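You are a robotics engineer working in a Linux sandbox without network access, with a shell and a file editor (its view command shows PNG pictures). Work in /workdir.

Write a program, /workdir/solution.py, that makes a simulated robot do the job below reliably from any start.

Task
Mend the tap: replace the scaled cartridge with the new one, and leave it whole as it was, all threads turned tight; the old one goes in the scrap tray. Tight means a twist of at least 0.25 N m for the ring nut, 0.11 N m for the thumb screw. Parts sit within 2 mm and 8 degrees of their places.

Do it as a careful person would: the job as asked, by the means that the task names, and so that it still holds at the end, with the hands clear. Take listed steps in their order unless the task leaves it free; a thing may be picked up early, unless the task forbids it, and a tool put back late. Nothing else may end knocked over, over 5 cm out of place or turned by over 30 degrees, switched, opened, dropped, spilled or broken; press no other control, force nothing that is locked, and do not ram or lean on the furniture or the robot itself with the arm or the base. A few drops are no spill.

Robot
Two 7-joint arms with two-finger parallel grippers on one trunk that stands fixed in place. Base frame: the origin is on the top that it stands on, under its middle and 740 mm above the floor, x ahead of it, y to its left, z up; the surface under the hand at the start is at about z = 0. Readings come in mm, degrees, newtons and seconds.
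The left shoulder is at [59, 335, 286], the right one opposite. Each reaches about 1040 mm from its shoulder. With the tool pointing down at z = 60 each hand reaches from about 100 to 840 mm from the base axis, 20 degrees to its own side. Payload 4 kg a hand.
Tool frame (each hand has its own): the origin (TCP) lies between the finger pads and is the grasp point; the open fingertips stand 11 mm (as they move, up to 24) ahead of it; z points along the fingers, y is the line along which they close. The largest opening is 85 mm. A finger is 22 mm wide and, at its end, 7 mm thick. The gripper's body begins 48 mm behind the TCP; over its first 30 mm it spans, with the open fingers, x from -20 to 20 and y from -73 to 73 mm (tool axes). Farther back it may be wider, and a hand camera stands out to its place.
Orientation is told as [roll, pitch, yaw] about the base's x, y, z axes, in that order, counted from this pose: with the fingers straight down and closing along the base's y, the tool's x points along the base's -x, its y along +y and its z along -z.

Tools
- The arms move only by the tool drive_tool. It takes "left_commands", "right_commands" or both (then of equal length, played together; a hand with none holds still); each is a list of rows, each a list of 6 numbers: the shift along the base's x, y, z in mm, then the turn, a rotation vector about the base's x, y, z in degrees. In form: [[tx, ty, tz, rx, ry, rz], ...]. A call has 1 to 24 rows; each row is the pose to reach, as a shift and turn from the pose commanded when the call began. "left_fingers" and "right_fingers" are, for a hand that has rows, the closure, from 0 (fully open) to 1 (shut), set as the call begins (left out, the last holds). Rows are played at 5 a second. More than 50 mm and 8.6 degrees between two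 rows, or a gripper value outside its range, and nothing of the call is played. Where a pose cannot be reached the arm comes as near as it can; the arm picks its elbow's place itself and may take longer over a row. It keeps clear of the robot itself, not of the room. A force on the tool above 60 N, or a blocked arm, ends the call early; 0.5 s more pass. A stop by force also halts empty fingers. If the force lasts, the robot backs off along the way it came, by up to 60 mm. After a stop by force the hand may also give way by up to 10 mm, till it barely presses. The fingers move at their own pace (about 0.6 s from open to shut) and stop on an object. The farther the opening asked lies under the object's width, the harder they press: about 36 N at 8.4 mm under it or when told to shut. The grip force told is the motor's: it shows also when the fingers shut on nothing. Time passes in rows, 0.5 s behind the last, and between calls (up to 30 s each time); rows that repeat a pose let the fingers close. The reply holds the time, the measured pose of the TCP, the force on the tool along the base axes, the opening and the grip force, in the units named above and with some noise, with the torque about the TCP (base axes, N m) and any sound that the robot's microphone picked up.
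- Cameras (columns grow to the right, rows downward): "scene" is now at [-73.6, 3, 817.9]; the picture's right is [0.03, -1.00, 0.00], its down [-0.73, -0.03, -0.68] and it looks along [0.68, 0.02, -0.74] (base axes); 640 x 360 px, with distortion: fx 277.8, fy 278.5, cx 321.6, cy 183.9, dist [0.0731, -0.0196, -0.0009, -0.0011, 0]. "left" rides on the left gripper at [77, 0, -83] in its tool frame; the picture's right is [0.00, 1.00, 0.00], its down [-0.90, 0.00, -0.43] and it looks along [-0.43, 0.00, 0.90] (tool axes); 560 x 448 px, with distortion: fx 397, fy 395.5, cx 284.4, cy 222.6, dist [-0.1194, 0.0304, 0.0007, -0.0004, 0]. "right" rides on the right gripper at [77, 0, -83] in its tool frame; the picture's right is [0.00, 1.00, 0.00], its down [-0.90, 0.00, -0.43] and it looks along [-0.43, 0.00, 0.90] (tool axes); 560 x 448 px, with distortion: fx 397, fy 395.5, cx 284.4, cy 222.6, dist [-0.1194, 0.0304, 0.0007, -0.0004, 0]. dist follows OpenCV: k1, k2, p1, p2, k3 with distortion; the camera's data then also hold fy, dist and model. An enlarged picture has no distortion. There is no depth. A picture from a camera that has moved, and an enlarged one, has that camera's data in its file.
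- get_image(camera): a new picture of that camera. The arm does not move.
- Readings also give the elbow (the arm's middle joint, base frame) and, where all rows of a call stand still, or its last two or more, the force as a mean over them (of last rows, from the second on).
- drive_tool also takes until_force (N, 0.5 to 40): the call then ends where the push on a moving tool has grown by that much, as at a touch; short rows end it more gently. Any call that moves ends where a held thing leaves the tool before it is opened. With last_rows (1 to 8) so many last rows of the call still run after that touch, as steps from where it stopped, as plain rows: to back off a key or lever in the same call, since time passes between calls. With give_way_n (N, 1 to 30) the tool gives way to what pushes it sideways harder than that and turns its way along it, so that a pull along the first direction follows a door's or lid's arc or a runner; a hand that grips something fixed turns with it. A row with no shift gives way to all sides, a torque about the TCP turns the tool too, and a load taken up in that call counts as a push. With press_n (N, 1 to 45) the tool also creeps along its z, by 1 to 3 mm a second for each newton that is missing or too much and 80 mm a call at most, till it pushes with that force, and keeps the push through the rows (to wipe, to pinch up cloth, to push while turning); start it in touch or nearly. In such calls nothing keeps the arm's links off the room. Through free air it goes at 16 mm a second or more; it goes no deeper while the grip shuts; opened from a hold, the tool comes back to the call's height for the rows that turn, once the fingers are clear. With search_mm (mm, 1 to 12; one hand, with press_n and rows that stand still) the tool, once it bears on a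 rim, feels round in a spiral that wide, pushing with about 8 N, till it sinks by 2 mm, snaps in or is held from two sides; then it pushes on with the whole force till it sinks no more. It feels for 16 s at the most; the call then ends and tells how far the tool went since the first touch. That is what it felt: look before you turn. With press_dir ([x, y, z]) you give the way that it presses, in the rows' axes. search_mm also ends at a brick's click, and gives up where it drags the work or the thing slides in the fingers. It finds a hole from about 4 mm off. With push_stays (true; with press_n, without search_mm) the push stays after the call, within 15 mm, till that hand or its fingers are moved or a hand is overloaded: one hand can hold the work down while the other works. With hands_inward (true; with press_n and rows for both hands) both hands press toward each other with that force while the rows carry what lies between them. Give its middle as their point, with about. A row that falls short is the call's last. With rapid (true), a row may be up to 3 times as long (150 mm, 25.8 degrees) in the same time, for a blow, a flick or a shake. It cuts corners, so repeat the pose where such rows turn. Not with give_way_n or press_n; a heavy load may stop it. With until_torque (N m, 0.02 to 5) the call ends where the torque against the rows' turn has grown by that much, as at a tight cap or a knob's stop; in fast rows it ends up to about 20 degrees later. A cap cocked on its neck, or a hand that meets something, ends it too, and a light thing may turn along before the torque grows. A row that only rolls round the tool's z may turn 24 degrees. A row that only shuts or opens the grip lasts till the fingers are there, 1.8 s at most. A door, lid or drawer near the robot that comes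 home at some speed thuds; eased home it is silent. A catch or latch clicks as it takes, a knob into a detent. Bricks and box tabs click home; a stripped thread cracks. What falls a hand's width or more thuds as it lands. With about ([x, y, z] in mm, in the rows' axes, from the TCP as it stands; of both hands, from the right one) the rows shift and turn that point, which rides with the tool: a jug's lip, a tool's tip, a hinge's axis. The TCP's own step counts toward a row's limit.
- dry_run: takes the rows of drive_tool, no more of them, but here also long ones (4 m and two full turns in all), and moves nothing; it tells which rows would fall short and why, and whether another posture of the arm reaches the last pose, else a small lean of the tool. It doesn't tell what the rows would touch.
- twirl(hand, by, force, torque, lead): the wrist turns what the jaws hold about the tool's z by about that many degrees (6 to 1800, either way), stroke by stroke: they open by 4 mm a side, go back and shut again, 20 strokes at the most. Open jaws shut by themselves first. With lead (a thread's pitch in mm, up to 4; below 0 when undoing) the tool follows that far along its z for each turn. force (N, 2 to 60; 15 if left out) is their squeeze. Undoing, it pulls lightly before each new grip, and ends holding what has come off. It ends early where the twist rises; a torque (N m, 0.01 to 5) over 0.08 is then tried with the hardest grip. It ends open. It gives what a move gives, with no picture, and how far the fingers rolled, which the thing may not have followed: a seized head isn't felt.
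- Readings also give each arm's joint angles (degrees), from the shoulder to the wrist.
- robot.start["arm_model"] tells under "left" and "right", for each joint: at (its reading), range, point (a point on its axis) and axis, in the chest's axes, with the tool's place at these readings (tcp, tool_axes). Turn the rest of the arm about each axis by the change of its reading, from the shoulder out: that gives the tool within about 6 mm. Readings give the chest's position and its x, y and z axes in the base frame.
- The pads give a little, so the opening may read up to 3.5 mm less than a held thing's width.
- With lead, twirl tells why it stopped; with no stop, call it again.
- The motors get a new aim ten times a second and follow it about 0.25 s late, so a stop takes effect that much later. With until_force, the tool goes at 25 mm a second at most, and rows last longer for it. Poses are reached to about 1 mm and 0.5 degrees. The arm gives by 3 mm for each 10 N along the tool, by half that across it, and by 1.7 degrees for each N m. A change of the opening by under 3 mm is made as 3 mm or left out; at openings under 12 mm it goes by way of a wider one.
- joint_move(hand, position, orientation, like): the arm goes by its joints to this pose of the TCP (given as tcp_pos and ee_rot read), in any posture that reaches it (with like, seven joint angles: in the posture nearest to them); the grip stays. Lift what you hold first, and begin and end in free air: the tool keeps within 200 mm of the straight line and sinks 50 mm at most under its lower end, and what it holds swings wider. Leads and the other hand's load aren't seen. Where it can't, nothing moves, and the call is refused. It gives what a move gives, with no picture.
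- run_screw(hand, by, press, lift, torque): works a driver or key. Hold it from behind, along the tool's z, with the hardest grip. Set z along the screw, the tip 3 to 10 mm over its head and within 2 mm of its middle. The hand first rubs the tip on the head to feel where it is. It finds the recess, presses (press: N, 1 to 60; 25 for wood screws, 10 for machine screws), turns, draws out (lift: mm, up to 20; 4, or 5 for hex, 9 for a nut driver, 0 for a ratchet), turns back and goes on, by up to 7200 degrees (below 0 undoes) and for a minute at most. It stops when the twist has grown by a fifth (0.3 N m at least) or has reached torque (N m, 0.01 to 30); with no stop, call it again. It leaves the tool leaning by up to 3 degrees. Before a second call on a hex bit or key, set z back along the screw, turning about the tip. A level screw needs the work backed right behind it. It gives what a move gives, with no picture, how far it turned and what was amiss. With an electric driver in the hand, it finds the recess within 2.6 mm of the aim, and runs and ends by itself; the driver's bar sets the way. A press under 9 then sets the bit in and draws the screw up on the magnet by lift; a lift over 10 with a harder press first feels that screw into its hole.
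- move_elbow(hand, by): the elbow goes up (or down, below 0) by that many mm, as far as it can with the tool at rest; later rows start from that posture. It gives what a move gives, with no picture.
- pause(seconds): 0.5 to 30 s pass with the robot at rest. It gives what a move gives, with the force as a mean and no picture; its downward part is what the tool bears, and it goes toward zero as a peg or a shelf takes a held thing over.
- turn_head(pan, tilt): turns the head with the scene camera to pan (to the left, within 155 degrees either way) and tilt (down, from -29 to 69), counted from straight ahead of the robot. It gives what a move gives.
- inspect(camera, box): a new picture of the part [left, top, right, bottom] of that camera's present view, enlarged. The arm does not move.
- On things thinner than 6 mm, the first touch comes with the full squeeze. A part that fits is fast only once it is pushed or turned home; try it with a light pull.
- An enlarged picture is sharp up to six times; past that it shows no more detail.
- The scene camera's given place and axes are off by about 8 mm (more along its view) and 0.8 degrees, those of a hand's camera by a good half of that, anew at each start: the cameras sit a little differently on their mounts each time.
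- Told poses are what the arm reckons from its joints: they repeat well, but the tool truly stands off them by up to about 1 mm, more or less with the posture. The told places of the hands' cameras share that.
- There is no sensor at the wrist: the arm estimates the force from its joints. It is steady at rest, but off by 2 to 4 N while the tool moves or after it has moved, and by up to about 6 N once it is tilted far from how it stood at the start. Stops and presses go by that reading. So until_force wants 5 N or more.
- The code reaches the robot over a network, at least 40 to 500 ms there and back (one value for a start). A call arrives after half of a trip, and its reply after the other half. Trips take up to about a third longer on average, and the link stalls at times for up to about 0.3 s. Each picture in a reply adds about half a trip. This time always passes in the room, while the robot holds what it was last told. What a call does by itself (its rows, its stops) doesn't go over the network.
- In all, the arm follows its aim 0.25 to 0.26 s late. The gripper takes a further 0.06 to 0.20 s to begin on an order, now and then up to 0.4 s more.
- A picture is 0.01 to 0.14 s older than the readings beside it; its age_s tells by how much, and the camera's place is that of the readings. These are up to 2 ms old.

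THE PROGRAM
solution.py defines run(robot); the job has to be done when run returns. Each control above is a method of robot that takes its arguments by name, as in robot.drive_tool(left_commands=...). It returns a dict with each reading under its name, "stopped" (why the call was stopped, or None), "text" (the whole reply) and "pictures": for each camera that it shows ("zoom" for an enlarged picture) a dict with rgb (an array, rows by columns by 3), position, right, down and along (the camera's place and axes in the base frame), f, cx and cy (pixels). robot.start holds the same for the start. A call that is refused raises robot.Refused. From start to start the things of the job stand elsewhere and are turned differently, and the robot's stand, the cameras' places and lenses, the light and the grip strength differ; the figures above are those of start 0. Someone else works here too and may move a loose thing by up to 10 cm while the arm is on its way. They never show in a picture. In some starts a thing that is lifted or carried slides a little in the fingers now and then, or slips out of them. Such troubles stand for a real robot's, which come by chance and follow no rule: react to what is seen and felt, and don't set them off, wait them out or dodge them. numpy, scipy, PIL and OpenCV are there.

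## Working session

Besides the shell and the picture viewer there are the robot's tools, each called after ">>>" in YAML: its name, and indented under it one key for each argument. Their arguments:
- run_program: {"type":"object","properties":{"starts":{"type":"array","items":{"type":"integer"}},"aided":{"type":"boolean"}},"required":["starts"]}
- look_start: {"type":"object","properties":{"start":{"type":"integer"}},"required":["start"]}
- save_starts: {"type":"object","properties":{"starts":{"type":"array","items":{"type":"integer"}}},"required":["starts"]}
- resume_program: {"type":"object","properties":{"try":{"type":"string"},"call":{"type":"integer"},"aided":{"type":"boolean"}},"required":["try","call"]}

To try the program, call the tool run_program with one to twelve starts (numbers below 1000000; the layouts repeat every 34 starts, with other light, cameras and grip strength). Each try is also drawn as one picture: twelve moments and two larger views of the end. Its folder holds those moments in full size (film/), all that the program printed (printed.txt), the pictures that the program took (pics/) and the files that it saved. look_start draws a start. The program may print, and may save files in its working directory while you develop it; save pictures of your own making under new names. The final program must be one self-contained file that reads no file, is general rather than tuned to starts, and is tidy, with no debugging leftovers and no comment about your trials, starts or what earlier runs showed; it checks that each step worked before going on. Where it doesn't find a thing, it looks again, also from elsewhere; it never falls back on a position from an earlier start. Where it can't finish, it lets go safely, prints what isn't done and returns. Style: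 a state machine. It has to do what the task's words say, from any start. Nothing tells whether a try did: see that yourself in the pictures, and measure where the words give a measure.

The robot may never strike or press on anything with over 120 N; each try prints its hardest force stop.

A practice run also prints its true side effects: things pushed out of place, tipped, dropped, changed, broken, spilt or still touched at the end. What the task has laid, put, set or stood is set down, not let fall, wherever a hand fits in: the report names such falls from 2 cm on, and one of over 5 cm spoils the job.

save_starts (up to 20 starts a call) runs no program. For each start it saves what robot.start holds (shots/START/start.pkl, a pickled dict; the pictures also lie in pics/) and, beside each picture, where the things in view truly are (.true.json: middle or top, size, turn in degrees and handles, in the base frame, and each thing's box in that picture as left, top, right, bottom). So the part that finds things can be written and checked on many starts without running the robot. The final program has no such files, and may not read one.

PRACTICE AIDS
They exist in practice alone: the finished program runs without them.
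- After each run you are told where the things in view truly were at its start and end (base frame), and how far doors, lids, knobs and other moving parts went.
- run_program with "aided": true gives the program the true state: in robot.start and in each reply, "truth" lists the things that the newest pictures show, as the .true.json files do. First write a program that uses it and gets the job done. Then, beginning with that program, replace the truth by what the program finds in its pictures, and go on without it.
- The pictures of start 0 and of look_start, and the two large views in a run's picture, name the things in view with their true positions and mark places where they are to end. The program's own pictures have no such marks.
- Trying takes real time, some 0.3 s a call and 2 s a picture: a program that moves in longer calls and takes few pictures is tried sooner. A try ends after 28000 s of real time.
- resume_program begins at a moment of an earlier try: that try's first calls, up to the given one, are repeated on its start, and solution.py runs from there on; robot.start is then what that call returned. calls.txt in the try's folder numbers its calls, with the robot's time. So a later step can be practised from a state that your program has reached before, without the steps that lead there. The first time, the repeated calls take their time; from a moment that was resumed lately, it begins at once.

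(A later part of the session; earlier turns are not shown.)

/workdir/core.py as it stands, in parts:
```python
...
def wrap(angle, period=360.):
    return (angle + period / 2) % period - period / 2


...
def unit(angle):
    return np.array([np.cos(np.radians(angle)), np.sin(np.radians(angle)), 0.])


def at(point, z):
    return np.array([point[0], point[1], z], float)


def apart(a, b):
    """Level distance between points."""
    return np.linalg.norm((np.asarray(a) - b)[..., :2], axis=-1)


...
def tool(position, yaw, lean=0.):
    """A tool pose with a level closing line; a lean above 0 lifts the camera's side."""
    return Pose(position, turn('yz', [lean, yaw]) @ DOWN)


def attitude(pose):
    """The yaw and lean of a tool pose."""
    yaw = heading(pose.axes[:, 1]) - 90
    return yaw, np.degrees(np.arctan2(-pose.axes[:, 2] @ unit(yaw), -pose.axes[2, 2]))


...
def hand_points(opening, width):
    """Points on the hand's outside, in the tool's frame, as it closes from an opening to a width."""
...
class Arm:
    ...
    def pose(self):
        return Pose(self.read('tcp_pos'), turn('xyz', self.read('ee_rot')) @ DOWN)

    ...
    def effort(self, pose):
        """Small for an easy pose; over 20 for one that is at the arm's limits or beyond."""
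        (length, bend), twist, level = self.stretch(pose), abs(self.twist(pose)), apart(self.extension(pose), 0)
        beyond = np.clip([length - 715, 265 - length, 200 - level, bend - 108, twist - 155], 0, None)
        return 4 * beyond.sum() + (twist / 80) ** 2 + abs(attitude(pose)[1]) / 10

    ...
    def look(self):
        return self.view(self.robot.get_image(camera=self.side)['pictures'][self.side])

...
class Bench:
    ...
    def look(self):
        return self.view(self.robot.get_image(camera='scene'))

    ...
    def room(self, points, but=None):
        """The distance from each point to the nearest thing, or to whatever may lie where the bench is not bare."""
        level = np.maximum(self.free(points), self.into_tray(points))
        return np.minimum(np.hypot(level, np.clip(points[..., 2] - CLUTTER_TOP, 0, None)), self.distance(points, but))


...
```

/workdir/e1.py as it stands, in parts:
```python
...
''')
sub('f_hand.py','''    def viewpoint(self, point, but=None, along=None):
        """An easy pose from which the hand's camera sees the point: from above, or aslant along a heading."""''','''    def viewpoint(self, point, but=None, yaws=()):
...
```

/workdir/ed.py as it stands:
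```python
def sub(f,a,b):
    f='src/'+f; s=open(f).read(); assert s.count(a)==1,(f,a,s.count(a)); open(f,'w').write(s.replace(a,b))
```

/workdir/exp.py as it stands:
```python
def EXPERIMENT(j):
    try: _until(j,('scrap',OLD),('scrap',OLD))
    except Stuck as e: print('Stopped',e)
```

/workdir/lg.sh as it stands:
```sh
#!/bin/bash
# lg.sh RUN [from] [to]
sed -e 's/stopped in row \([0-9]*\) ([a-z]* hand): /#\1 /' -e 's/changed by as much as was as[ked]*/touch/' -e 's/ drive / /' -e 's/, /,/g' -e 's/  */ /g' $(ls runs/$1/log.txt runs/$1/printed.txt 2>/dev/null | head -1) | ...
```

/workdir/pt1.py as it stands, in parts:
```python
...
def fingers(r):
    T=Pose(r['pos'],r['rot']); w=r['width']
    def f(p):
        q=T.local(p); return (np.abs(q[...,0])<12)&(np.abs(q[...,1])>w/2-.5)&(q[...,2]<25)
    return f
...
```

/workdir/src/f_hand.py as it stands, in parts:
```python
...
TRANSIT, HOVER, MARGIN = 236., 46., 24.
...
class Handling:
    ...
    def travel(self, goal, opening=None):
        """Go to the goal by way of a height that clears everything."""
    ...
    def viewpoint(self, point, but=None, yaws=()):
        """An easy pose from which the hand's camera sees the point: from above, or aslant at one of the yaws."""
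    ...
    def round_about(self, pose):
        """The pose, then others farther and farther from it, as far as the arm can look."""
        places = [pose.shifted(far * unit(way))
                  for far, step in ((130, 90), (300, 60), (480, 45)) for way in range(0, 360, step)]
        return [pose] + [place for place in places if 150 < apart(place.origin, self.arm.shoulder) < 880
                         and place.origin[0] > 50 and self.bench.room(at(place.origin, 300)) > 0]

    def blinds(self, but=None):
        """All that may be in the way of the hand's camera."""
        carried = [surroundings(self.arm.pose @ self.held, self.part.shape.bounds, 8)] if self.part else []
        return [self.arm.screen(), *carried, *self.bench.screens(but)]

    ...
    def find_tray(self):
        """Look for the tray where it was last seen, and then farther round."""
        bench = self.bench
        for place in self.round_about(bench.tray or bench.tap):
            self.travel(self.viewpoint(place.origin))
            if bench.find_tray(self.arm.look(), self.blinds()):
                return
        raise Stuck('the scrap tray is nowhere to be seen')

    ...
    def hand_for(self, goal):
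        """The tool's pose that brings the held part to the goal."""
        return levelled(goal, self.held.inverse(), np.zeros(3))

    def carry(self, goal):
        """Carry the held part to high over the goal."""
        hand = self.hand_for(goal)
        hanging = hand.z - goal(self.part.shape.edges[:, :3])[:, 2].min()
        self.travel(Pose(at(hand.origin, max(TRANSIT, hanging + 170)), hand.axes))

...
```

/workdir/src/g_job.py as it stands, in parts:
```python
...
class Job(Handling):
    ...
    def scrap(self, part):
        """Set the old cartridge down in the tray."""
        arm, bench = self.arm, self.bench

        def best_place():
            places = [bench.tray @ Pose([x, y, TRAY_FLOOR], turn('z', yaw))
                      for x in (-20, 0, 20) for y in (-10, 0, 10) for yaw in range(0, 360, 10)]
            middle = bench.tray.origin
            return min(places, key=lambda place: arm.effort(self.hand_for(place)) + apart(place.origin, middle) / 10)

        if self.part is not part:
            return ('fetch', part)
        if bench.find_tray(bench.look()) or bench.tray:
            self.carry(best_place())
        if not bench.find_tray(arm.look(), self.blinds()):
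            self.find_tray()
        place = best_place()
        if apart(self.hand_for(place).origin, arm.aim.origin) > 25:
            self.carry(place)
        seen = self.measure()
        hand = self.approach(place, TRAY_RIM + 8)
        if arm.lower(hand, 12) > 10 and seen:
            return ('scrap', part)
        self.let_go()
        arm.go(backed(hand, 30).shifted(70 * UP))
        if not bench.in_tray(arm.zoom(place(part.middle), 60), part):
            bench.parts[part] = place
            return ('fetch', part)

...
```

View /workdir/o.png

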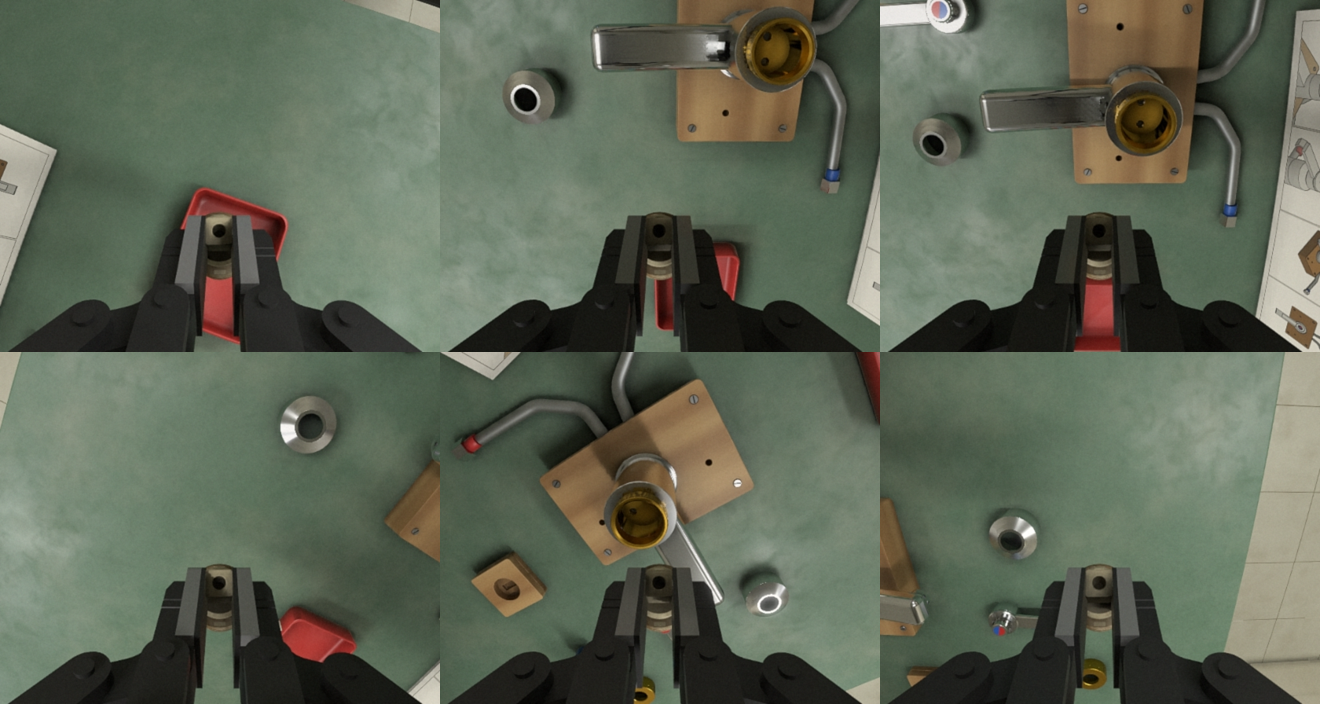

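```bash
cd /workdir && cat > x2.py <<'E'
from ed import sub
sub('f_hand.py', '''        """Look for the tray where it was last seen, and then farther round."""
        bench = self.bench
        for place in self.round_about(bench.tray or bench.tap):
            self.travel(self.viewpoint(place.origin))
            if bench.find_tray(self.arm.look(), self.blinds()):
                return
''', '''        """Look for the tray where it was last seen, and then farther round; the camera aims past the shut fingers."""
        arm, bench = self.arm, self.bench

        def cost(pose):
            change = np.abs(wrap(np.subtract(attitude(pose), attitude(arm.aim)))) @ [1 / 60, 1 / 8]
            return arm.effort(pose) + 50 * (bench.room(pose(hand_points(85, 85))).min() < 25) + change

        bench.find_tray(bench.look())
        for place in self.round_about(bench.tray or bench.tap):
            self.travel(min((tool(at(place.origin + ahead * unit(yaw), TRANSIT + 10), yaw, lean) for yaw in range(0, 360, 10)
                             for lean, ahead in ((0, -35), (20, 60), (40, 150))), key=cost))
            if bench.find_tray(arm.look(), self.blinds()):
                return
''')
sub('g_job.py', '''        if bench.find_tray(bench.look()) or bench.tray:
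            self.carry(best_place())
        if not bench.find_tray(arm.look(), self.blinds()):
            self.find_tray()
        place = best_place()
        if apart(self.hand_for(place).origin, arm.aim.origin) > 25:
            self.carry(place)
''', '''        self.find_tray()
        place, tray = best_place(), bench.tray
        self.carry(place)
        if bench.find_tray(arm.look(), self.blinds()) and apart(bench.tray.origin, tray.origin) > 15:
            return ('scrap', part)
''')
E
python3 x2.py && ./build.sh dbg.py res.py drops.py exp.py && echo ok
```

```text
ok
```

>>> resume_program:
  try: "057_start66"
  call: 145
  aided: true

```text
start 66: the program ran to its end; ended at 390 s after 15 calls; force stops 0; side effects: none; picture: runs/067_start66/film.png
truly, at the start (base frame, mm): new cartridge middle [395.0, -142.0, 36.0], turned -18.0 degrees; mixer handle middle [600.0, -3.0, 162.0], turned 0.0 degrees; dome cover middle [600.0, 30.0, 131.0], turned 0.0 degrees; thumb screw middle [600.0, 30.0, 169.0], turned 0.0 degrees; scrap top [890.0, 0.0, 4.0], turned 0.0 degrees; cartridge holder middle [385.0, 0.0, 9.0], turned 0.0 degrees
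truly, at the end (base frame, mm): new cartridge middle [395.0, -142.0, 36.0], turned -18.0 degrees; mixer handle middle [524.0, -166.0, 13.0], turned 0.0 degrees; ring nut middle [420.0, -239.0, 10.0], turned 164.0 degrees; dome cover middle [645.0, -164.0, 15.0], turned 0.0 degrees; thumb screw middle [524.0, -132.0, 20.0], turned 77.0 degrees; scaled cartridge middle [892.0, 1.0, 40.0], turned 21.0 degrees; scrap top [890.0, 0.0, 4.0], turned 0.0 degrees; scrap tray middle [890.0, 0.0, 15.0], turned 0.0 degrees; tap leaflet middle [723.0, 300.0, 133.0], turned 6.0 degrees
detours: []
```

```bash
cd /workdir && ./lg.sh 067_start66 | grep -v "strays\|locate" | cut -c1-170 | head -40
```

```text
== scrap the scaled cartridge c145 t365
 tray True [899.8,3.2,0.1] y0.0 t0.0 true [890.0,0.0,4.0]
 tray True [890.8,0.2,0.1] y0.0 t0.0 true [890.0,0.0,4.0]
 tray False [890.8,0.2,0.1] y0.0 t0.0 true [890.0,0.0,4.0]
 held [-42.57,-0.41,66.36] [-31.1,45.4,-179.3] => [888.7,0.1,157.4] y-10.5 t5.5 [0.3,0.56] true [891.0,0.0,191.0] y21.0 t6
 [383] p[875.9,-5.9,82.4] r[-0.4,45.8,-159.9] F[-1.2,0.1,-1.2] w9.9 #11 touch 
 in tray True [892.0,1.0,40.0] y21.0 t0
END {'new cartridge': '[395.0,-142.0,36.0] y-18.0 t0','mixer handle': '[524.0,-132.5,13.0] y0.0 t0','ring nut': '[420.0,-239.0,10.0] y164.0 t0','dome cover': '[645.0,-164
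```

```bash
cd /workdir && awk 'length>120 {print FILENAME": "FNR": "length}' src/*.py; wc -l src/*.py; cat build.sh; ls runs | tail -5
```

```text
src/f_hand.py: 169: 125
  117 src/a_geometry.py
  276 src/b_vision.py
  259 src/c_things.py
  233 src/d_arm.py
  165 src/e_bench.py
  365 src/f_hand.py
  354 src/g_job.py
 1769 total
#!/bin/bash
# build.sh [extra files...] : concatenates src into solution.py
cd /workdir
python3 - "$@" <<'PY'
import sys,glob
parts=[open(f).read().rstrip('\n') for f in sorted(glob.glob('src/[a-z]_*.py'))]
open('core.py','w').write('\n\n\n'.join(parts)+'\n')
extra=[open(f).read().rstrip('\n') for f in sys.argv[1:] if f!='-n']
if '-n' not in sys.argv: open('solution.py','w').write('\n\n\n'.join(parts+extra)+'\n')
PY
063_start59
064_start66
065_start66
066_start66
067_start66
```

```bash
cd /workdir && cat src/g_job.py
```

```text
# ---------------------------------------------------------------- the job

STROKE, TRIES, SEATED = 138., 12, 1.2
PLAN = [('survey',), ('calibrate',),
        ('unscrew', SCREW_THREAD), ('take_off', HANDLE), ('park', HANDLE),
        ('take_off', DOME), ('park', DOME),
        ('unscrew', NUT_THREAD), ('take_off', NUT), ('park', NUT),
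        ('take_off', OLD), ('scrap', OLD),
        ('fetch', NEW), ('put_on', NEW), ('push_home', NEW),
        ('fetch', NUT), ('put_on', NUT), ('tighten', NUT_THREAD),
        ('fetch', DOME), ('put_on', DOME), ('push_home', DOME),
        ('fetch', HANDLE), ('put_on', HANDLE), ('tighten', SCREW_THREAD),
        ('check',), ('done',)]


def label(state):
    return ' the '.join([state[0].replace('_', ' '), *(thing.name for thing in state[1:])])


class Job(Handling):
    """The state machine. A state is a method's name with its thing.

    A state that has worked returns nothing, and the plan goes on; else it returns the state to go to first.
    """

    def __init__(self, robot):
        super().__init__(robot)
        self.step = 0  # the place in the plan
        self.high = {NUT: NUT.loose}  # how far over its seat a part lies on the tap
        self.scene = self.stem = None

    def run(self):
        state, visits, undone = PLAN[0], Counter(), []
        while state != ('done',):
            visits[state] += 1
            try:
                if visits[state] > TRIES:
                    raise Stuck(f'{TRIES} attempts to {label(state)} failed')
                state = self.advance(state)
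            except (Stuck, self.robot.Refused) as reason:
                print(f'Stopped: {reason}.')
                self.withdraw()
                # The tap can still be put together if only the old cartridge is astray.
                astray = PLAN[self.step] == ('scrap', OLD) and not self.part
                undone += PLAN[self.step:self.step + 1 if astray else -1]
                self.step += 1
                state = PLAN[self.step if astray else -1]
        print('Not done: ' + '; '.join(map(label, undone)) if undone else 'The tap is mended.')

    def advance(self, state):
        try:
            detour = getattr(self, state[0])(*state[1:])
        except Dropped:
            detour = ('recover', self.part)
        if not detour and state == PLAN[self.step]:
            self.step += 1
        return detour or PLAN[self.step]

    def refit(self, part, height):
        """Go back in the plan, to put the part on anew."""
        self.step, self.high[part] = PLAN.index(('put_on', part)), height
        return ('take_off', part) if height > -2 else ('fetch', part)

    def seek(self, part):
        """Feel whether the part is on the tap; tells the state that gets it back into the fingers."""
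        self.high[part] = self.feel(part, part.entry)
        return ('take_off' if self.high[part] > -2 else 'fetch', part)

    def survey(self):
        """Find the tap, choose the arm that faces its front and move the other one aside."""
        bench = self.bench
        self.scene = bench.view(self.robot.start)
        for pan in (0, 35, -35, None):
            if bench.find_tap(self.scene):
                break
            if pan is None:
                raise Stuck('the tap is nowhere to be seen')
            self.robot.turn_head(pan=pan, tilt=55)
            self.scene = bench.look()
        sides = ('left', 'right') if bench.tap([150, 0, 0])[1] > 0 else ('right', 'left')
        self.arm, idle = (Arm(self.robot, side) for side in sides)
        for arm in (idle, self.arm):
            if arm.aim.z < 330:
                arm.go(Pose(at(arm.aim.origin, 330), arm.aim.axes))
        x, y = 300, idle.shoulder[1]
        idle.go(Pose([x, y, 420], idle.aim.axes))
        bench.body += [(0, x + 110, y - 110, y + 110, 300, 900), (0, 130, y - 70, y + 70, 0, 900)]

    def calibrate(self):
        """Measure the tap and the mount of the hand's camera from several sides, and map the bench."""
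        arm, bench = self.arm, self.bench
        tap, sights, views = bench.tap, [], []
        easy, square = arm.easy_yaw(tap.origin), self.work_yaw()
        arm.go(tool(self.over_tap(330), square), opening=85)
        for yaw, aside, z in ((square, 0, 275), (square, 70, 245), (square, -70, 245),
                              (easy + 100, 0, 240), (easy, 0, 240), (easy - 100, 0, 240)):
            arm.raise_elbow()
            arm.go(tool(tap(z * UP) + aside * unit(yaw + 90), yaw))
            view, screens = arm.look(), [arm.screen()]
            seen = tap
            for half, step, turns, heights in ((45, 3, (-8, -4, 0, 4, 8), (-16, -8, 0, 8, 16)),
                                               (5, 1, (-2, 0, 2), (-4, 0, 4))):
                poses = [seen.spun(angle).shifted(height * UP) for angle in turns for height in heights]
                seen, _ = search(view, TAP, poses, half, step, screens)
            seen, share = refine(view, TAP_MARKS, seen, [3, 3, 3, 1, 1, 2], screens)
            if share > .4:
                tap = Pose(at(seen.origin, 0), turn('z', seen.yaw))
                close = arm.zoom(seen(BLOCK_TOP * UP), 95)
                closer, _ = refine(close, TAP_MARKS, seen, [1, 1, 1, .3, .3, .5], screens)
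                sights += [(view, pair_up(view, TAP_MARKS, seen, .8, screens)),
                           (close, pair_up(close, TAP_MARKS, closer, .8, screens))]
                views.append(view)
        if len(views) < 4:
            return ('calibrate',)
        _, tap = adjust(sights, tap)
        bench.correct(self.scene, tap)
        bench.survey(self.scene)
        level = self.feel(SCREW)
        if abs(level) > 4:
            return ('calibrate',)
        pads = [refine(view, PADS, search(view, PADS, [view.hand], 3, .25)[0], [1, 1, 1, 0, 0, 0])[0] for view in views]
        riders = [(view, pair_up(view, PADS, seen, .8)) for view, seen in zip(views, pads)]
        arm.mount, bench.tap = adjust(sights, tap.shifted(level * UP), riders)
        views[0].balance(bench.cells[bench.clearing > 15])
        arm.gains = views[0].gains
        for view in views:
            view.gains = arm.gains
            bench.survey(view)
        bench.find_tray(self.scene)
        sightings = [locate(view, NEW, [bench.tap], 312, bench.screens()) for view in views]
        guess, merit = max(sightings, key=lambda sighting: sighting[1])
        if merit > .15:
            bench.parts[NEW] = guess

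    def strokes(self, thread, turns):
        """Turn the thread by hand, clockwise for turns below 0; tells whether the fingers, left shut, hold it."""
        arm, centre, way = self.arm, self.over_tap(thread.grip_height), np.sign(turns)
        first, wide = arm.easy_yaw(centre) - way * STROKE / 2, thread.part.width + 12
        arm.grip(wide)
        for _ in range(int(np.ceil(abs(turns) * 360 / STROKE))):
            arm.roll(at(centre, max(arm.aim.z, centre[2] + 1)), wrap(first - attitude(arm.aim)[0]), wide)
            if arm.aim.z > centre[2] + 3:
                arm.lower(tool(centre, first), 0, 4, 10)
            arm.roll(centre, way * STROKE, 0, sink=way < 0)
            if not arm.grips(thread.part.width):
                return False
        return True

    def unscrew(self, thread):
        """Turn the thread out and leave it resting there; the light pull that follows tells whether it is free."""
        width = thread.part.width
        self.travel(tool(self.over_tap(thread.grip_height + 30), self.work_yaw()), width + 12)
        self.strokes(thread, thread.turns + .15)
        self.arm.grip(width + MARGIN)

    def take_off(self, part):
        """Grip the part on the tap and draw it off."""
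        arm, bench = self.arm, self.bench
        if self.part is part or part in bench.parts:
            return
        seat = self.seats(part)[0]
        pose, goals = seat.shifted(self.high.get(part, 0) * UP), [seat]
        if part is OLD and bench.tray:
            goals = [bench.tray.shifted(TRAY_FLOOR * UP).spun(yaw) for yaw in range(0, 360, 15)]
        grasp = self.plan(part, seat, goals, range(-15, 41, 5) if part.snug else (0,), pull=part.snug)
        hand, seated = pose @ grasp, seat @ grasp
        self.travel(hand.shifted(HOVER * UP), part.width + MARGIN)
        if arm.lower(hand, 0, 5, 10) > 2 or not self.close_on(part, pose, grasp, part.width):
            return self.seek(part)
        # The arm gives under the pull, so the aim has to run well ahead of a part that sits tight.
        drawn = max(hand.z, seated.z + part.loose) + (24 if part.snug else 12)
        stop = arm.move(Pose(at(hand.origin, drawn), hand.axes), 1.5, until_force=36 if part.snug else 12)
        if stop or arm.pose.z < drawn - 5:
            arm.go(Pose(at(hand.origin, arm.pose.z), hand.axes))
            self.let_go()
            return self.seek(part) if part.snug else ('unscrew', SCREW_THREAD if part is HANDLE else NUT_THREAD)
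        arm.go(seated.shifted(max(part.entry + 6, drawn - seated.z) * UP), 8)
        if part is NEW:
            # How it is turned can only be seen when it stands free.
            return ('park', part)

    def park(self, part):
        """Set the part down on the bench."""
        if self.part is not part:
            return
        place = self.free_place(self.best_rest())
        if not self.set_down(place):
            return ('park', part)
        self.let_go()
        self.bench.parts[part] = place
        self.arm.go(backed(self.arm.aim, HOVER))
        self.bench.parts[part] = self.sight(part, place) or self.find(part)

    def scrap(self, part):
        """Set the old cartridge down in the tray."""
        arm, bench = self.arm, self.bench

        def best_place():
            places = [bench.tray @ Pose([x, y, TRAY_FLOOR], turn('z', yaw))
                      for x in (-20, 0, 20) for y in (-10, 0, 10) for yaw in range(0, 360, 10)]
            middle = bench.tray.origin
            return min(places, key=lambda place: arm.effort(self.hand_for(place)) + apart(place.origin, middle) / 10)

        if self.part is not part:
            return ('fetch', part)
        self.find_tray()
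        place, tray = best_place(), bench.tray
        self.carry(place)
        if bench.find_tray(arm.look(), self.blinds()) and apart(bench.tray.origin, tray.origin) > 15:
            return ('scrap', part)
        seen = self.measure()
        hand = self.approach(place, TRAY_RIM + 8)
        if arm.lower(hand, 12) > 10 and seen:
            return ('scrap', part)
        self.let_go()
        arm.go(backed(hand, 30).shifted(70 * UP))
        if not bench.in_tray(arm.zoom(place(part.middle), 60), part):
            bench.parts[part] = place
            return ('fetch', part)

    def fetch(self, part):
        """Pick the part up from where it lies."""
        if self.part is part:
            return
        pose = self.find(part)
        if part.pitch(pose):
            return ('stand_up', part) if self.pick(part, *self.plan_fallen(part, pose), part.girth) else ('fetch', part)
        goals = self.seats(part)
        if part is OLD and self.bench.tray:
            goals = [self.bench.tray.shifted(TRAY_FLOOR * UP).spun(yaw) for yaw in range(0, 360, 15)]
        if not self.pick(part, pose, self.plan(part, pose, goals, range(-30, 51, 5)), part.width):
            return ('fetch', part)

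    def stand_up(self, part):
        """Turn a part that has fallen over, by a quarter turn for each grip."""
        pitch = self.best_rest()
        if not pitch:
            return ('park', part)
        if (part, pitch) == (HANDLE, 90):
            self.lay_over()
            return ('stand_up' if self.part else 'fetch', part)
        place = self.free_place(pitch, LEANS)
        if self.set_down(place) and not self.regrip(place, pitch):
            self.arm.go(backed(self.arm.aim, HOVER), 10)
            return ('fetch', part)
        return ('stand_up', part)

    def put_on(self, part):
        """Lower the part onto its seat; where it bears on a rim, feel for the way in, or else grip it anew."""
        arm = self.arm
        if self.part is not part:
            return ('fetch', part)
        seats = [self.stem] if part is HANDLE else self.seats(part)
        if part is SCREW:
            seats = [Pose(at(self.stem.origin, seat.z), seat.axes) for seat in seats]
        seat = min(seats, key=lambda seat: arm.effort(self.hand_for(seat)))
        self.carry(seat)
        if not arm.grips(self.width):
            # It has slid so far that the fingers hold it elsewhere.
            return ('park', part)
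        self.measure()
        hand = self.approach(seat, part.entry)
        arm.snapped = False
        if arm.lower(hand.shifted(part.loose * UP), 5) > 2.5:
            arm.press(8, search_mm=3)
        if part is HANDLE:
            self.measure()
        height = (arm.pose @ self.held).z - seat.z
        # The rings may rest askew at first; they are felt and set right later.
        if not -3 < height < part.loose + (7 if part in (NUT, DOME) else 3):
            arm.go(Pose(at(arm.aim.origin, hand.z + part.entry), hand.axes), 5)
            return ('put_on' if part is SCREW else 'park', part)
        for force in (22, 30, 36) if part is NEW else ():
            if arm.pose.z > hand.z + 1.5:
                arm.press(force, 8)
        self.high[part] = (arm.pose @ self.held).z - seat.z
        self.let_go()

    def push_home(self, part):
        """Press the part down, no harder than it takes; the dome cover snaps in."""
        for force in (22, 34, 45, 45):
            self.high[part] = self.feel(part, max(self.high[part], 0) + 6, force)
            if self.high[part] < SEATED and (self.arm.snapped or part is not DOME):
                break
        if not -2 < self.high[part] < SEATED:
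            return self.refit(part, self.high[part])
        if part is DOME:
            self.find_stem()

    def find_stem(self):
        """The handle's seat follows the stem, which has a little play."""
        arm, seat = self.arm, self.seats(HANDLE)[0]
        foot = seat.shifted((NEW.seat - HANDLE.seat) * UP)
        self.travel(tool(self.over_tap(215), self.work_yaw()), 60)
        view = arm.zoom(foot(NEW.height * UP), 20)
        pose, _ = search(view, STEM, [foot.spun(yaw) for yaw in range(-8, 9, 2)], 2, .25)
        pose, share = refine(view, STEM, pose, [1, 1, 0, 0, 0, 3], reaches=(.8, .5))
        self.stem = Pose(at(pose.origin, seat.z), pose.axes) if share > .5 else seat

    def tighten(self, thread):
        """Run the thread down by hand, and then turn it till its twist is high enough."""
        arm, part = self.arm, thread.part
        if self.part:
            return ('put_on', self.part)
        loose = self.feel(part, 8)
        if part is SCREW and abs(loose + SCREW_TOP - HUB_TOP) < 2.5:
            return ('fetch', SCREW)
        if not -2 < loose < part.loose + 3:
            return self.refit(HANDLE, loose - SCREW.loose) if part is SCREW else self.refit(part, loose)
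        if not self.strokes(thread, -np.clip(loose / thread.pitch, 0, thread.turns) - 1):
            return ('tighten', thread)
        arm.roll(self.over_tap(thread.grip_height + 1), STROKE * .8, part.width + 12)
        arm.go(Pose(self.over_tap(thread.grip_height), arm.aim.axes))
        reply = arm.call('twirl', by=120, force=36, lead=0, torque=thread.tight)
        tight = 'rose to the torque' in (reply['stopped'] or '')
        arm.grip(part.width + 12)
        if abs(self.feel(part, 4)) > SEATED or not tight:
            return ('tighten', thread)

    def check(self):
        """Raise the hand clear of the tap and see that the handle points along the spout."""
        seat = self.seats(HANDLE)[0]
        self.travel(tool(self.over_tap(TRANSIT + 30), self.work_yaw()), 85)
        view = self.arm.zoom(seat(HANDLE.middle), 90)
        pose, share = settle(view, HANDLE, swivel(view, HANDLE, seat, range(-14, 15, 2), self.blinds()), self.blinds())
        if share < SEEN or abs(wrap(pose.yaw - seat.yaw)) > 8:
            raise Stuck('the handle is not seen in its place')

    def recover(self, part):
        """Get back a part that has left the fingers: from the tap, or else from where it has fallen."""
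        arm, bench = self.arm, self.bench
        last = arm.pose @ self.held
        self.let_go()
        if apart(last.origin, bench.tap.origin) < 100 and self.seek(part) == ('take_off', part):
            return None if part is SCREW else ('take_off', part)
        bench.parts[part] = Pose(at(last.origin, bench.tap.z))
        return ('fetch', part)

    def withdraw(self):
        """Set down what is still held and raise the hand clear of the tap."""
        arm = self.arm
        try:
            for _ in range(TRIES):
                if self.part:
                    self.park(self.part)
            if arm and not self.part:
                arm.grip(min(85, arm.opening + 12))
                arm.go(Pose(at(arm.aim.origin, max(arm.aim.z, 280)), arm.aim.axes))
        except (Stuck, Dropped, self.robot.Refused) as reason:
            print(f'The hand could not withdraw: {reason}')


def run(robot):
    Job(robot).run()
```

```bash
cd /workdir && cat src/f_hand.py
```

```text
# ---------------------------------------------------------------- handling

TRANSIT, HOVER, MARGIN = 236., 46., 24.
LEANS = (-32, 58)  # of a tool at the bench: the camera, or else the wrist, comes down to it beyond these


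def backed(hand, by):
    """The tool's pose, drawn back along its own axis."""
    return hand.shifted(-by * hand.axes[:, 2])


def levelled(pose, grasp, anchor):
    """The tool's pose for a grasp on a part at this pose, with a level closing line; exact at the part's anchor."""
    hand = pose @ grasp
    hand = tool(hand.origin, *attitude(hand))
    return hand.shifted(pose(anchor) - hand(grasp.local(anchor)))


class Handling:
    """The skills that the job is made of."""

    def __init__(self, robot):
        self.robot, self.bench = robot, Bench(robot)
        self.arm, self.last_pick = None, np.zeros(3)
        self.part = self.held = self.width = None  # what the fingers hold, its pose in the tool's frame, its width

    def over_tap(self, z):
        return self.bench.tap(z * UP)

    def work_yaw(self):
        """The easier of the two yaws that keep the fingers off the lever."""
        easy = self.arm.easy_yaw(self.bench.tap.origin)
        return easy + wrap(self.bench.tap.yaw - easy, 180)

    def seats(self, part):
        first = 90 if part.shape is CARTRIDGE else 0
        return [(self.bench.tap @ Pose(part.seat * UP)).spun(first + yaw) for yaw in np.arange(0, 360, part.period)]

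    def cost(self, pose, part, width, margin=MARGIN):
        """How awkward or cramped it is to come to this pose of the tool and grip the part there."""
        if apart(pose.origin, self.bench.tap.origin) < 25:
            return self.arm.effort(pose)
        points, hover = hand_points(width + margin, width), backed(pose, HOVER)
        room = self.bench.room(np.vstack([pose(points), hover(points) + 40 * UP]), part).min()
        return max(self.arm.effort(pose), self.arm.effort(hover)) + max(0, 12 - room) ** 2 / 4

    def plan(self, part, pose, goals, leans=(0,), pull=False):
        """The grasp that suits the upright part where it stands and at the best of the goals."""
        def cost(grasp):
            hand = pose @ grasp
            leverage = pull * max(0, apart(self.arm.extension(hand), 0) - 520) / 5
            askew = 200 * max(0, abs(hand.axes[2, 1]) - .25) + 10 * max(0, abs(attitude(hand)[1] - 10) - 42)
            there = min(self.arm.effort(goal @ grasp) for goal in goals)
            return self.cost(hand, part, part.width) + leverage + askew + there

        yaws = (0, 180) if part is HANDLE else range(0, 360, 10)
        return min((part.grasp(yaw, lean) for yaw in yaws for lean in leans), key=cost)

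    def plan_fallen(self, part, pose):
        """The part's pose and a grip on its waist, if possible one with which it can be tumbled at once."""
        pitch, options = part.pitch(pose), []
        for yaw, sense in ((0, 1), (180, -1)):
            for lean in (LEANS[0], -15, 0, 15, 30, 45, LEANS[1]):
                ready = lean == LEANS[yaw > 0]
                grasp = part.clasp(yaw, pitch + sense * lean, (pitch, tumbled(pitch)) if ready else (pitch,))
                for spun in [pose.spun(spin) for spin in range(0, 360 if pitch == 180 else 1, 15)]:
                    hand = levelled(spun, grasp, part.waist)
                    options.append((self.cost(hand, part, part.girth) + 6 * (not ready), spun, grasp))
        return min(options, key=lambda option: option[0])[1:]

    def travel(self, goal, opening=None):
        """Go to the goal by way of a height that clears everything."""
        arm = self.arm
        ends = [(pose.origin, *attitude(pose)) for pose in (arm.aim, goal)]
        if max(abs(lean) for *_, lean in ends) > 45 and apart(arm.extension(arm.aim), arm.extension(goal)) > 150:
            # Swinging a steeply leaning tool round would turn the wrist over.
            for position, yaw, _ in ends:
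                arm.go(tool(at(position, TRANSIT + 50), yaw))
                arm.raise_elbow()
        if arm.aim.z < TRANSIT - 4:
            arm.go(arm.eased(Pose(at(arm.aim.origin, TRANSIT), arm.aim.axes)))
        arm.raise_elbow()
        arm.go(arm.eased(Pose(at(goal.origin, max(TRANSIT, goal.z)), goal.axes)), opening=opening)
        arm.raise_elbow()
        if goal.z < TRANSIT:
            arm.go(goal)
        if self.part and arm.opening < 2:
            raise Dropped

    def viewpoint(self, point, but=None, yaws=()):
        """An easy pose from which the hand's camera sees the point: from above, or aslant at one of the yaws."""
        def cost(pose, back):
            ray = np.linspace(at(point, 25), pose(CAMERA.origin), 40)
            hidden = any(screen(ray).any() for screen in self.bench.screens(but))
            cramped = self.bench.room(pose(hand_points(85, 85))).min() < 25
            askew = min((abs(wrap(attitude(pose)[0] - yaw)) / 10 - back / 40 for yaw in yaws),
                        default=abs(back - 35) / 30)
            return self.arm.effort(pose) + 10 * hidden + 50 * cramped + askew

        options = [(tool(at(point - back * unit(yaw), TRANSIT), yaw), back)
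                   for yaw in range(0, 360, 15) for back in (-30, 35, 90, 150)]
        return min(options, key=lambda option: cost(*option))[0]

    def round_about(self, pose):
        """The pose, then others farther and farther from it, as far as the arm can look."""
        places = [pose.shifted(far * unit(way))
                  for far, step in ((130, 90), (300, 60), (480, 45)) for way in range(0, 360, step)]
        return [pose] + [place for place in places if 150 < apart(place.origin, self.arm.shoulder) < 880
                         and place.origin[0] > 50 and self.bench.room(at(place.origin, 300)) > 0]

    def blinds(self, but=None):
        """All that may be in the way of the hand's camera."""
        carried = [surroundings(self.arm.pose @ self.held, self.part.shape.bounds, 8)] if self.part else []
        return [self.arm.screen(), *carried, *self.bench.screens(but)]

    def sight(self, part, guess, half=10.):
        """The part's pose from an enlarged picture, if it lies as guessed to within half; else None."""
        view, screens = self.arm.zoom(guess(part.middle), part.span), self.blinds(part)
        pose, share = settle(view, part, locate(view, part, [guess], half, screens)[0], screens)
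        return pose if share > SEEN else None

    def identify(self, part, spot, half):
        """The part's pose from an enlarged picture, however it lies within half of the spot; else None."""
        view = self.arm.zoom(spot + 15 * UP, 100 if part is HANDLE else 36 + half)
        pose, share = recognise(view, part, spot, half, self.blinds(part), self.bench.into_tray(spot) > -30)
        return pose if share > SEEN and self.bench.may_lie(part, pose) else None

    def suspects(self, part, place):
        """The spots in the camera's view where the part may lie, the likeliest first; each with its doubt in mm."""
        view, screens = self.arm.look(), self.blinds(part)
        guess = Pose(at(place.origin, self.bench.tap.z), turn('z', place.yaw))
        upright, merit = locate(view, part, [guess], 144, screens)
        strays = sorted(self.bench.strays(view, part, screens), key=lambda spot: apart(spot, place.origin))
        spots = [(spot, 48 if part is HANDLE else 24) for spot in strays[:4]]
        if merit > .15:
            spots.insert(0 if merit > .3 else len(spots), (upright.origin, 10))
        return spots

    def find(self, part):
        """Look for the part where it was last seen, and then farther round."""
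        bench = self.bench
        sides = [(0,), (120,), (240,)] if part is SCREW else [()]
        for place, yaws in product(self.round_about(bench.parts.get(part, bench.tap)), sides):
            lookout = self.viewpoint(place.origin, part, yaws)
            self.travel(lookout, 85)
            for spot, half in self.suspects(part, place):
                pose = self.identify(part, spot, half)
                if pose and (telling_yaws(part, pose) or apart(pose.origin, place.origin) > 40):
                    self.travel(self.viewpoint(pose.origin, part, telling_yaws(part, pose)))
                    pose = self.identify(part, bench.ground(pose(part.middle)), 10)
                    if not pose:
                        self.travel(lookout)
                if pose:
                    # A round part is taken to be turned as it was put down.
                    bench.parts[part] = pose if part.marked or pose.tilt > 1 else pose.spun(place.yaw - pose.yaw)
                    return bench.parts[part]
        raise Stuck(f'the {part.name} is nowhere to be seen')

    def find_tray(self):
        """Look for the tray where it was last seen, and then farther round; the camera aims past the shut fingers."""
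        arm, bench = self.arm, self.bench

        def cost(pose):
            change = np.abs(wrap(np.subtract(attitude(pose), attitude(arm.aim)))) @ [1 / 60, 1 / 8]
            return arm.effort(pose) + 50 * (bench.room(pose(hand_points(85, 85))).min() < 25) + change

        bench.find_tray(bench.look())
        for place in self.round_about(bench.tray or bench.tap):
            self.travel(min((tool(at(place.origin + ahead * unit(yaw), TRANSIT + 10), yaw, lean) for yaw in range(0, 360, 10)
                             for lean, ahead in ((0, -35), (20, 60), (40, 150))), key=cost))
            if bench.find_tray(arm.look(), self.blinds()):
                return
        raise Stuck('the scrap tray is nowhere to be seen')

    def close_on(self, part, pose, grasp, width):
        """Shut the fingers on the part at this pose; tells whether they hold it."""
        arm = self.arm
        held = arm.pose.inverse() @ pose
        arm.grip(0)
        if not arm.grips(width):
            arm.grip(min(85, width + MARGIN))
            return False
        # The fingers draw the part to their middle and square it up between them.
        pivot = grasp(pad_point(width))
        skew = np.cross(held.axes[:, 2], [0, 1, 0]) * np.degrees(np.arcsin(held.axes[1, 2]))
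        self.part, self.held, self.width = part, held.nudged(np.r_[0, -held(pivot)[1], 0, -skew], about=pivot), width
        arm.holding = True
        self.bench.parts.pop(part, None)
        return True

    def let_go(self, margin=MARGIN):
        self.part, self.held, self.arm.holding = None, None, False
        self.arm.drive([self.arm.pose] * 5, min(85, self.width + margin))

    def pick(self, part, pose, grasp, width):
        """Take the part from where it lies, looking again on the way; tells whether the fingers hold it."""
        arm, anchor = self.arm, grasp(pad_point(width))
        hand = levelled(pose, grasp, anchor)
        # The hand's shadow may hide a part; one that has been found twice at the same place is there.
        sure, self.last_pick = apart(self.last_pick, pose.origin) < 3, pose.origin
        swept = np.vstack([hand(hand_points(width + MARGIN, width)), pose(part.shape.edges[:, :3]) + 45 * UP])
        if not sure and self.bench.room(swept, part).min() < -3 and self.drag_clear(part, pose):
            return False
        if not self.accessible(hand, part, width + MARGIN):
            raise Stuck(f'the {part.name} lies out of reach')
        self.travel(backed(hand, HOVER), width + MARGIN)
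        pose = self.sight(part, pose) or sure and pose
        if not pose:
            return False
        hand = levelled(pose, grasp, anchor)
        arm.go(backed(hand, 36))
        blocked = arm.lower(hand, 0, 4, 7) > 2
        last = not blocked and (self.sight(part, pose, 4) or sure and pose)
        held = last and apart(last.origin, pose.origin) < 3 and self.close_on(part, last, grasp, width)
        arm.go(backed(hand, HOVER), 10)
        if blocked and sure:
            self.drag_clear(part, pose)
        return held

    def accessible(self, hand, part, opening):
        """Whether the arm reaches this pose of the tool, and the hand has room on its way there."""
        hover = backed(hand, HOVER)(hand_points(opening, opening))
        return apart(self.arm.within_reach(hand).origin, hand.origin) < 3 and self.bench.room(hover, part).min() > -5

    def drag_clear(self, part, pose):
        """Draw a part away from what is too close, with the fingertips on its top; tells whether they get there."""
        arm, bench, middle = self.arm, self.bench, pose(part.waist)
        top = at(middle, pose(part.shape.edges[:, :3])[:, 2].max())
        opening = part.feeler * (part in (DOME, NUT) and part.pitch(pose) != 90)
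        hands = [backed(tool(top, yaw, lean), fingertip(opening))
                 for yaw in range(0, 360, 15) for lean in (-20, 0, 20, 40)]
        hand = min(hands, key=lambda hand: self.cost(hand, part, opening, 0))
        if not self.accessible(hand, part, opening):
            return False

        def freedom(path):
            ends = hand.shifted(path[-1])
            return np.minimum(bench.room(middle + path, part), 70).mean() - self.cost(ends, part, opening, 0)

        path = max((np.outer(range(0, 61, 4), unit(way)) for way in range(0, 360, 15)), key=freedom)
        self.travel(backed(hand, HOVER), opening)
        arm.go(backed(hand, 20))
        if arm.lower(hand, 8, 2, 5) < 10:
            arm.drive([arm.aim.shifted(shift) for shift in path], press_n=5, press_dir=[0, 0, -1], give_way_n=15)
        arm.go(backed(arm.aim, HOVER), 10)
        return True

    def measure(self):
        """Fit the held part in the picture, as it may have moved between the fingers; tells whether it is seen."""
        arm, part = self.arm, self.part
        view = arm.zoom((arm.pose @ self.held)(part.middle), part.span)
        pose, share = fit_held(view, part, view.hand @ self.held, self.width, [arm.screen()])
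        if share > SEEN + .03:
            self.held = view.hand.inverse() @ pose
        return share > SEEN + .03

    def hand_for(self, goal):
        """The tool's pose that brings the held part to the goal."""
        return levelled(goal, self.held.inverse(), np.zeros(3))

    def carry(self, goal):
        """Carry the held part to high over the goal."""
        hand = self.hand_for(goal)
        hanging = hand.z - goal(self.part.shape.edges[:, :3])[:, 2].min()
        self.travel(Pose(at(hand.origin, max(TRANSIT, hanging + 170)), hand.axes))

    def approach(self, goal, height):
        """Bring the held part to so high over the goal; tells the tool's pose for the goal itself."""
        hand = self.hand_for(goal)
        self.arm.go(hand.shifted(height * UP), 25)
        return hand

    def best_rest(self):
        """The most upright of the rests in which the part can be set down as it is held."""
        def excess(pitch):
            lean = attitude(self.hand_for(self.part.lie(pitch)))[1]
            return max(0, LEANS[0] - 10 - lean, lean - LEANS[1] - 10)
        return min((0, 90, self.part.rests[-1]), key=excess)

    def free_place(self, pitch, leans=()):
        """A pose for the held part on the bare bench near the tap, with room for the hand, also at these leans."""
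        bench, part, front = self.bench, self.part, self.bench.tap([100, 0, 0])
        spots = level_grid(bench.tap.origin, 420, 42 if leans else 15).reshape(-1, 3)
        reach, room = apart(spots, self.arm.shoulder), bench.room(spots + 5 * UP) - self.width / 2
        lacks = np.clip([(60 - room) / 4, (340 - reach) / 20, (170 - bench.inland(spots)) / 20], 0, None)
        awkward = apart(spots, front) / 40 + lacks.sum(0)
        usable = (reach > 270) & (reach < 640) & (room > 32) & (bench.free(spots) > 0)
        options = [(Pose(spots[index], turn('z', bench.tap.yaw + yaw)) @ part.lie(pitch), awkward[index])
                   for index in np.flatnonzero(usable)[np.argsort(awkward[usable])[:40]] for yaw in range(0, 360, 30)]
        if not options:
            raise Stuck('there is no free place on the bench')

        def cost(pose):
            hand = self.hand_for(pose)
            yaw = attitude(hand)[0]
            hands = [hand, *(tool(hand.origin, yaw, lean) for lean in leans)]
            room = bench.room(pose(part.shape.edges[::4, :3])).min()
            return (max(self.cost(one, part, self.width) for one in hands) + max(0, 35 - room) ** 2 / 20
                    + abs(wrap(yaw - attitude(self.arm.aim)[0])) / 60)
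        return min(options, key=lambda option: cost(option[0]) + option[1])[0]

    def set_down(self, place):
        """Bring the held part to rest at the place, still gripped; tells whether the place was free."""
        arm, bench, middle = self.arm, self.bench, place(self.part.middle)
        with suppress(OutOfReach):
            self.carry(place)
            if not bench.still_bare(arm.look(), middle, self.width / 2 + 25, self.blinds()):
                return False
            arm.go(self.hand_for(place).shifted(40 * UP))
            seen = self.measure()
            if arm.lower(self.approach(place, 16 if seen else 36), 12) < 11 or not seen:
                return True
        bench.block(middle, self.width / 2)
        return False

    def regrip(self, pose, pitch):
        """Swing the barely opened fingers round the resting part to the grip for its next tumble."""
        arm, part = self.arm, self.part
        yaw = 180 * int(self.held.axes[1, 1] < 0)
        sense, first, last = -1 if yaw else 1, attitude(arm.aim)[1], LEANS[yaw > 0]
        grasps = [part.clasp(yaw, pitch + sense * lean, (pitch,)) for lean in np.linspace(first, last, 14)]
        grasps += [part.clasp(yaw, pitch + sense * last, (pitch, tumbled(pitch)))] * 2
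        self.let_go(6)
        self.bench.parts[part] = pose
        arm.drive([levelled(pose, grasp, part.waist) for grasp in grasps])
        pose = self.sight(part, pose, 5) or pose
        arm.go(levelled(pose, grasps[-1], part.waist))
        return self.close_on(part, pose, grasps[-1], part.girth)

    def lay_over(self):
        """Press the handle over from its hub's flank, where it cannot stand; it pivots between the fingers."""
        arm, held, pads = self.arm, self.held, pad_point(self.width)
        pivot, rim = held.local(pads), np.array([-HANDLE.width / 2, 0, 0])
        steep, last = (attitude(self.hand_for(HANDLE.lie(pitch)))[1] for pitch in (72, 90))
        self.held = held.nudged(np.r_[np.zeros(4), 90, 0], held.axes, pivot)
        place, self.held = self.free_place(0, [steep]), held
        pitches = [72, 72, 72, *range(72, 11, -4)]
        poses = [place.nudged(np.r_[np.zeros(4), -pitch, 0], place.axes, rim) for pitch in pitches]
        if self.set_down(poses[0]):
            yaw, start = attitude(arm.aim)[0], arm.aim(pads) - poses[0](pivot)
            hands = [tool(np.zeros(3), yaw, lean) for lean in np.interp(pitches, [12, 44], [last, steep])]
            arm.drive([hand.shifted(start + pose(pivot) - hand(pads)) for hand, pose in zip(hands, poses)],
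                      press_n=14, press_dir=[0, 0, -1])
            self.let_go()
            self.bench.parts[HANDLE] = place
            arm.go(backed(arm.aim, HOVER), 10)

    def feel(self, part, highest=0., force=8.):
        """Press on the tap with the fingertips; tells how far over the seated part's top they bear."""
        arm = self.arm
        hand = tool(self.over_tap(part.seat + part.height + fingertip(part.feeler)), self.work_yaw())
        clear = (highest + 10) * UP
        if apart(arm.aim.origin, hand.origin) > 3 or abs(attitude(arm.aim)[1]) > 3:
            self.travel(hand.shifted(clear))
        else:
            hand = tool(hand.origin, attitude(arm.aim)[0])
            arm.go(hand.shifted(clear))
        arm.grip(part.feeler)
        arm.lower(hand, 4, 2, 5)
        if force > 8:
            arm.press(force, 8)
        arm.press(8, 4)
        height = arm.pose.z - hand.z
        arm.go(hand.shifted((max(height, 0) + 10) * UP))
        return height
```

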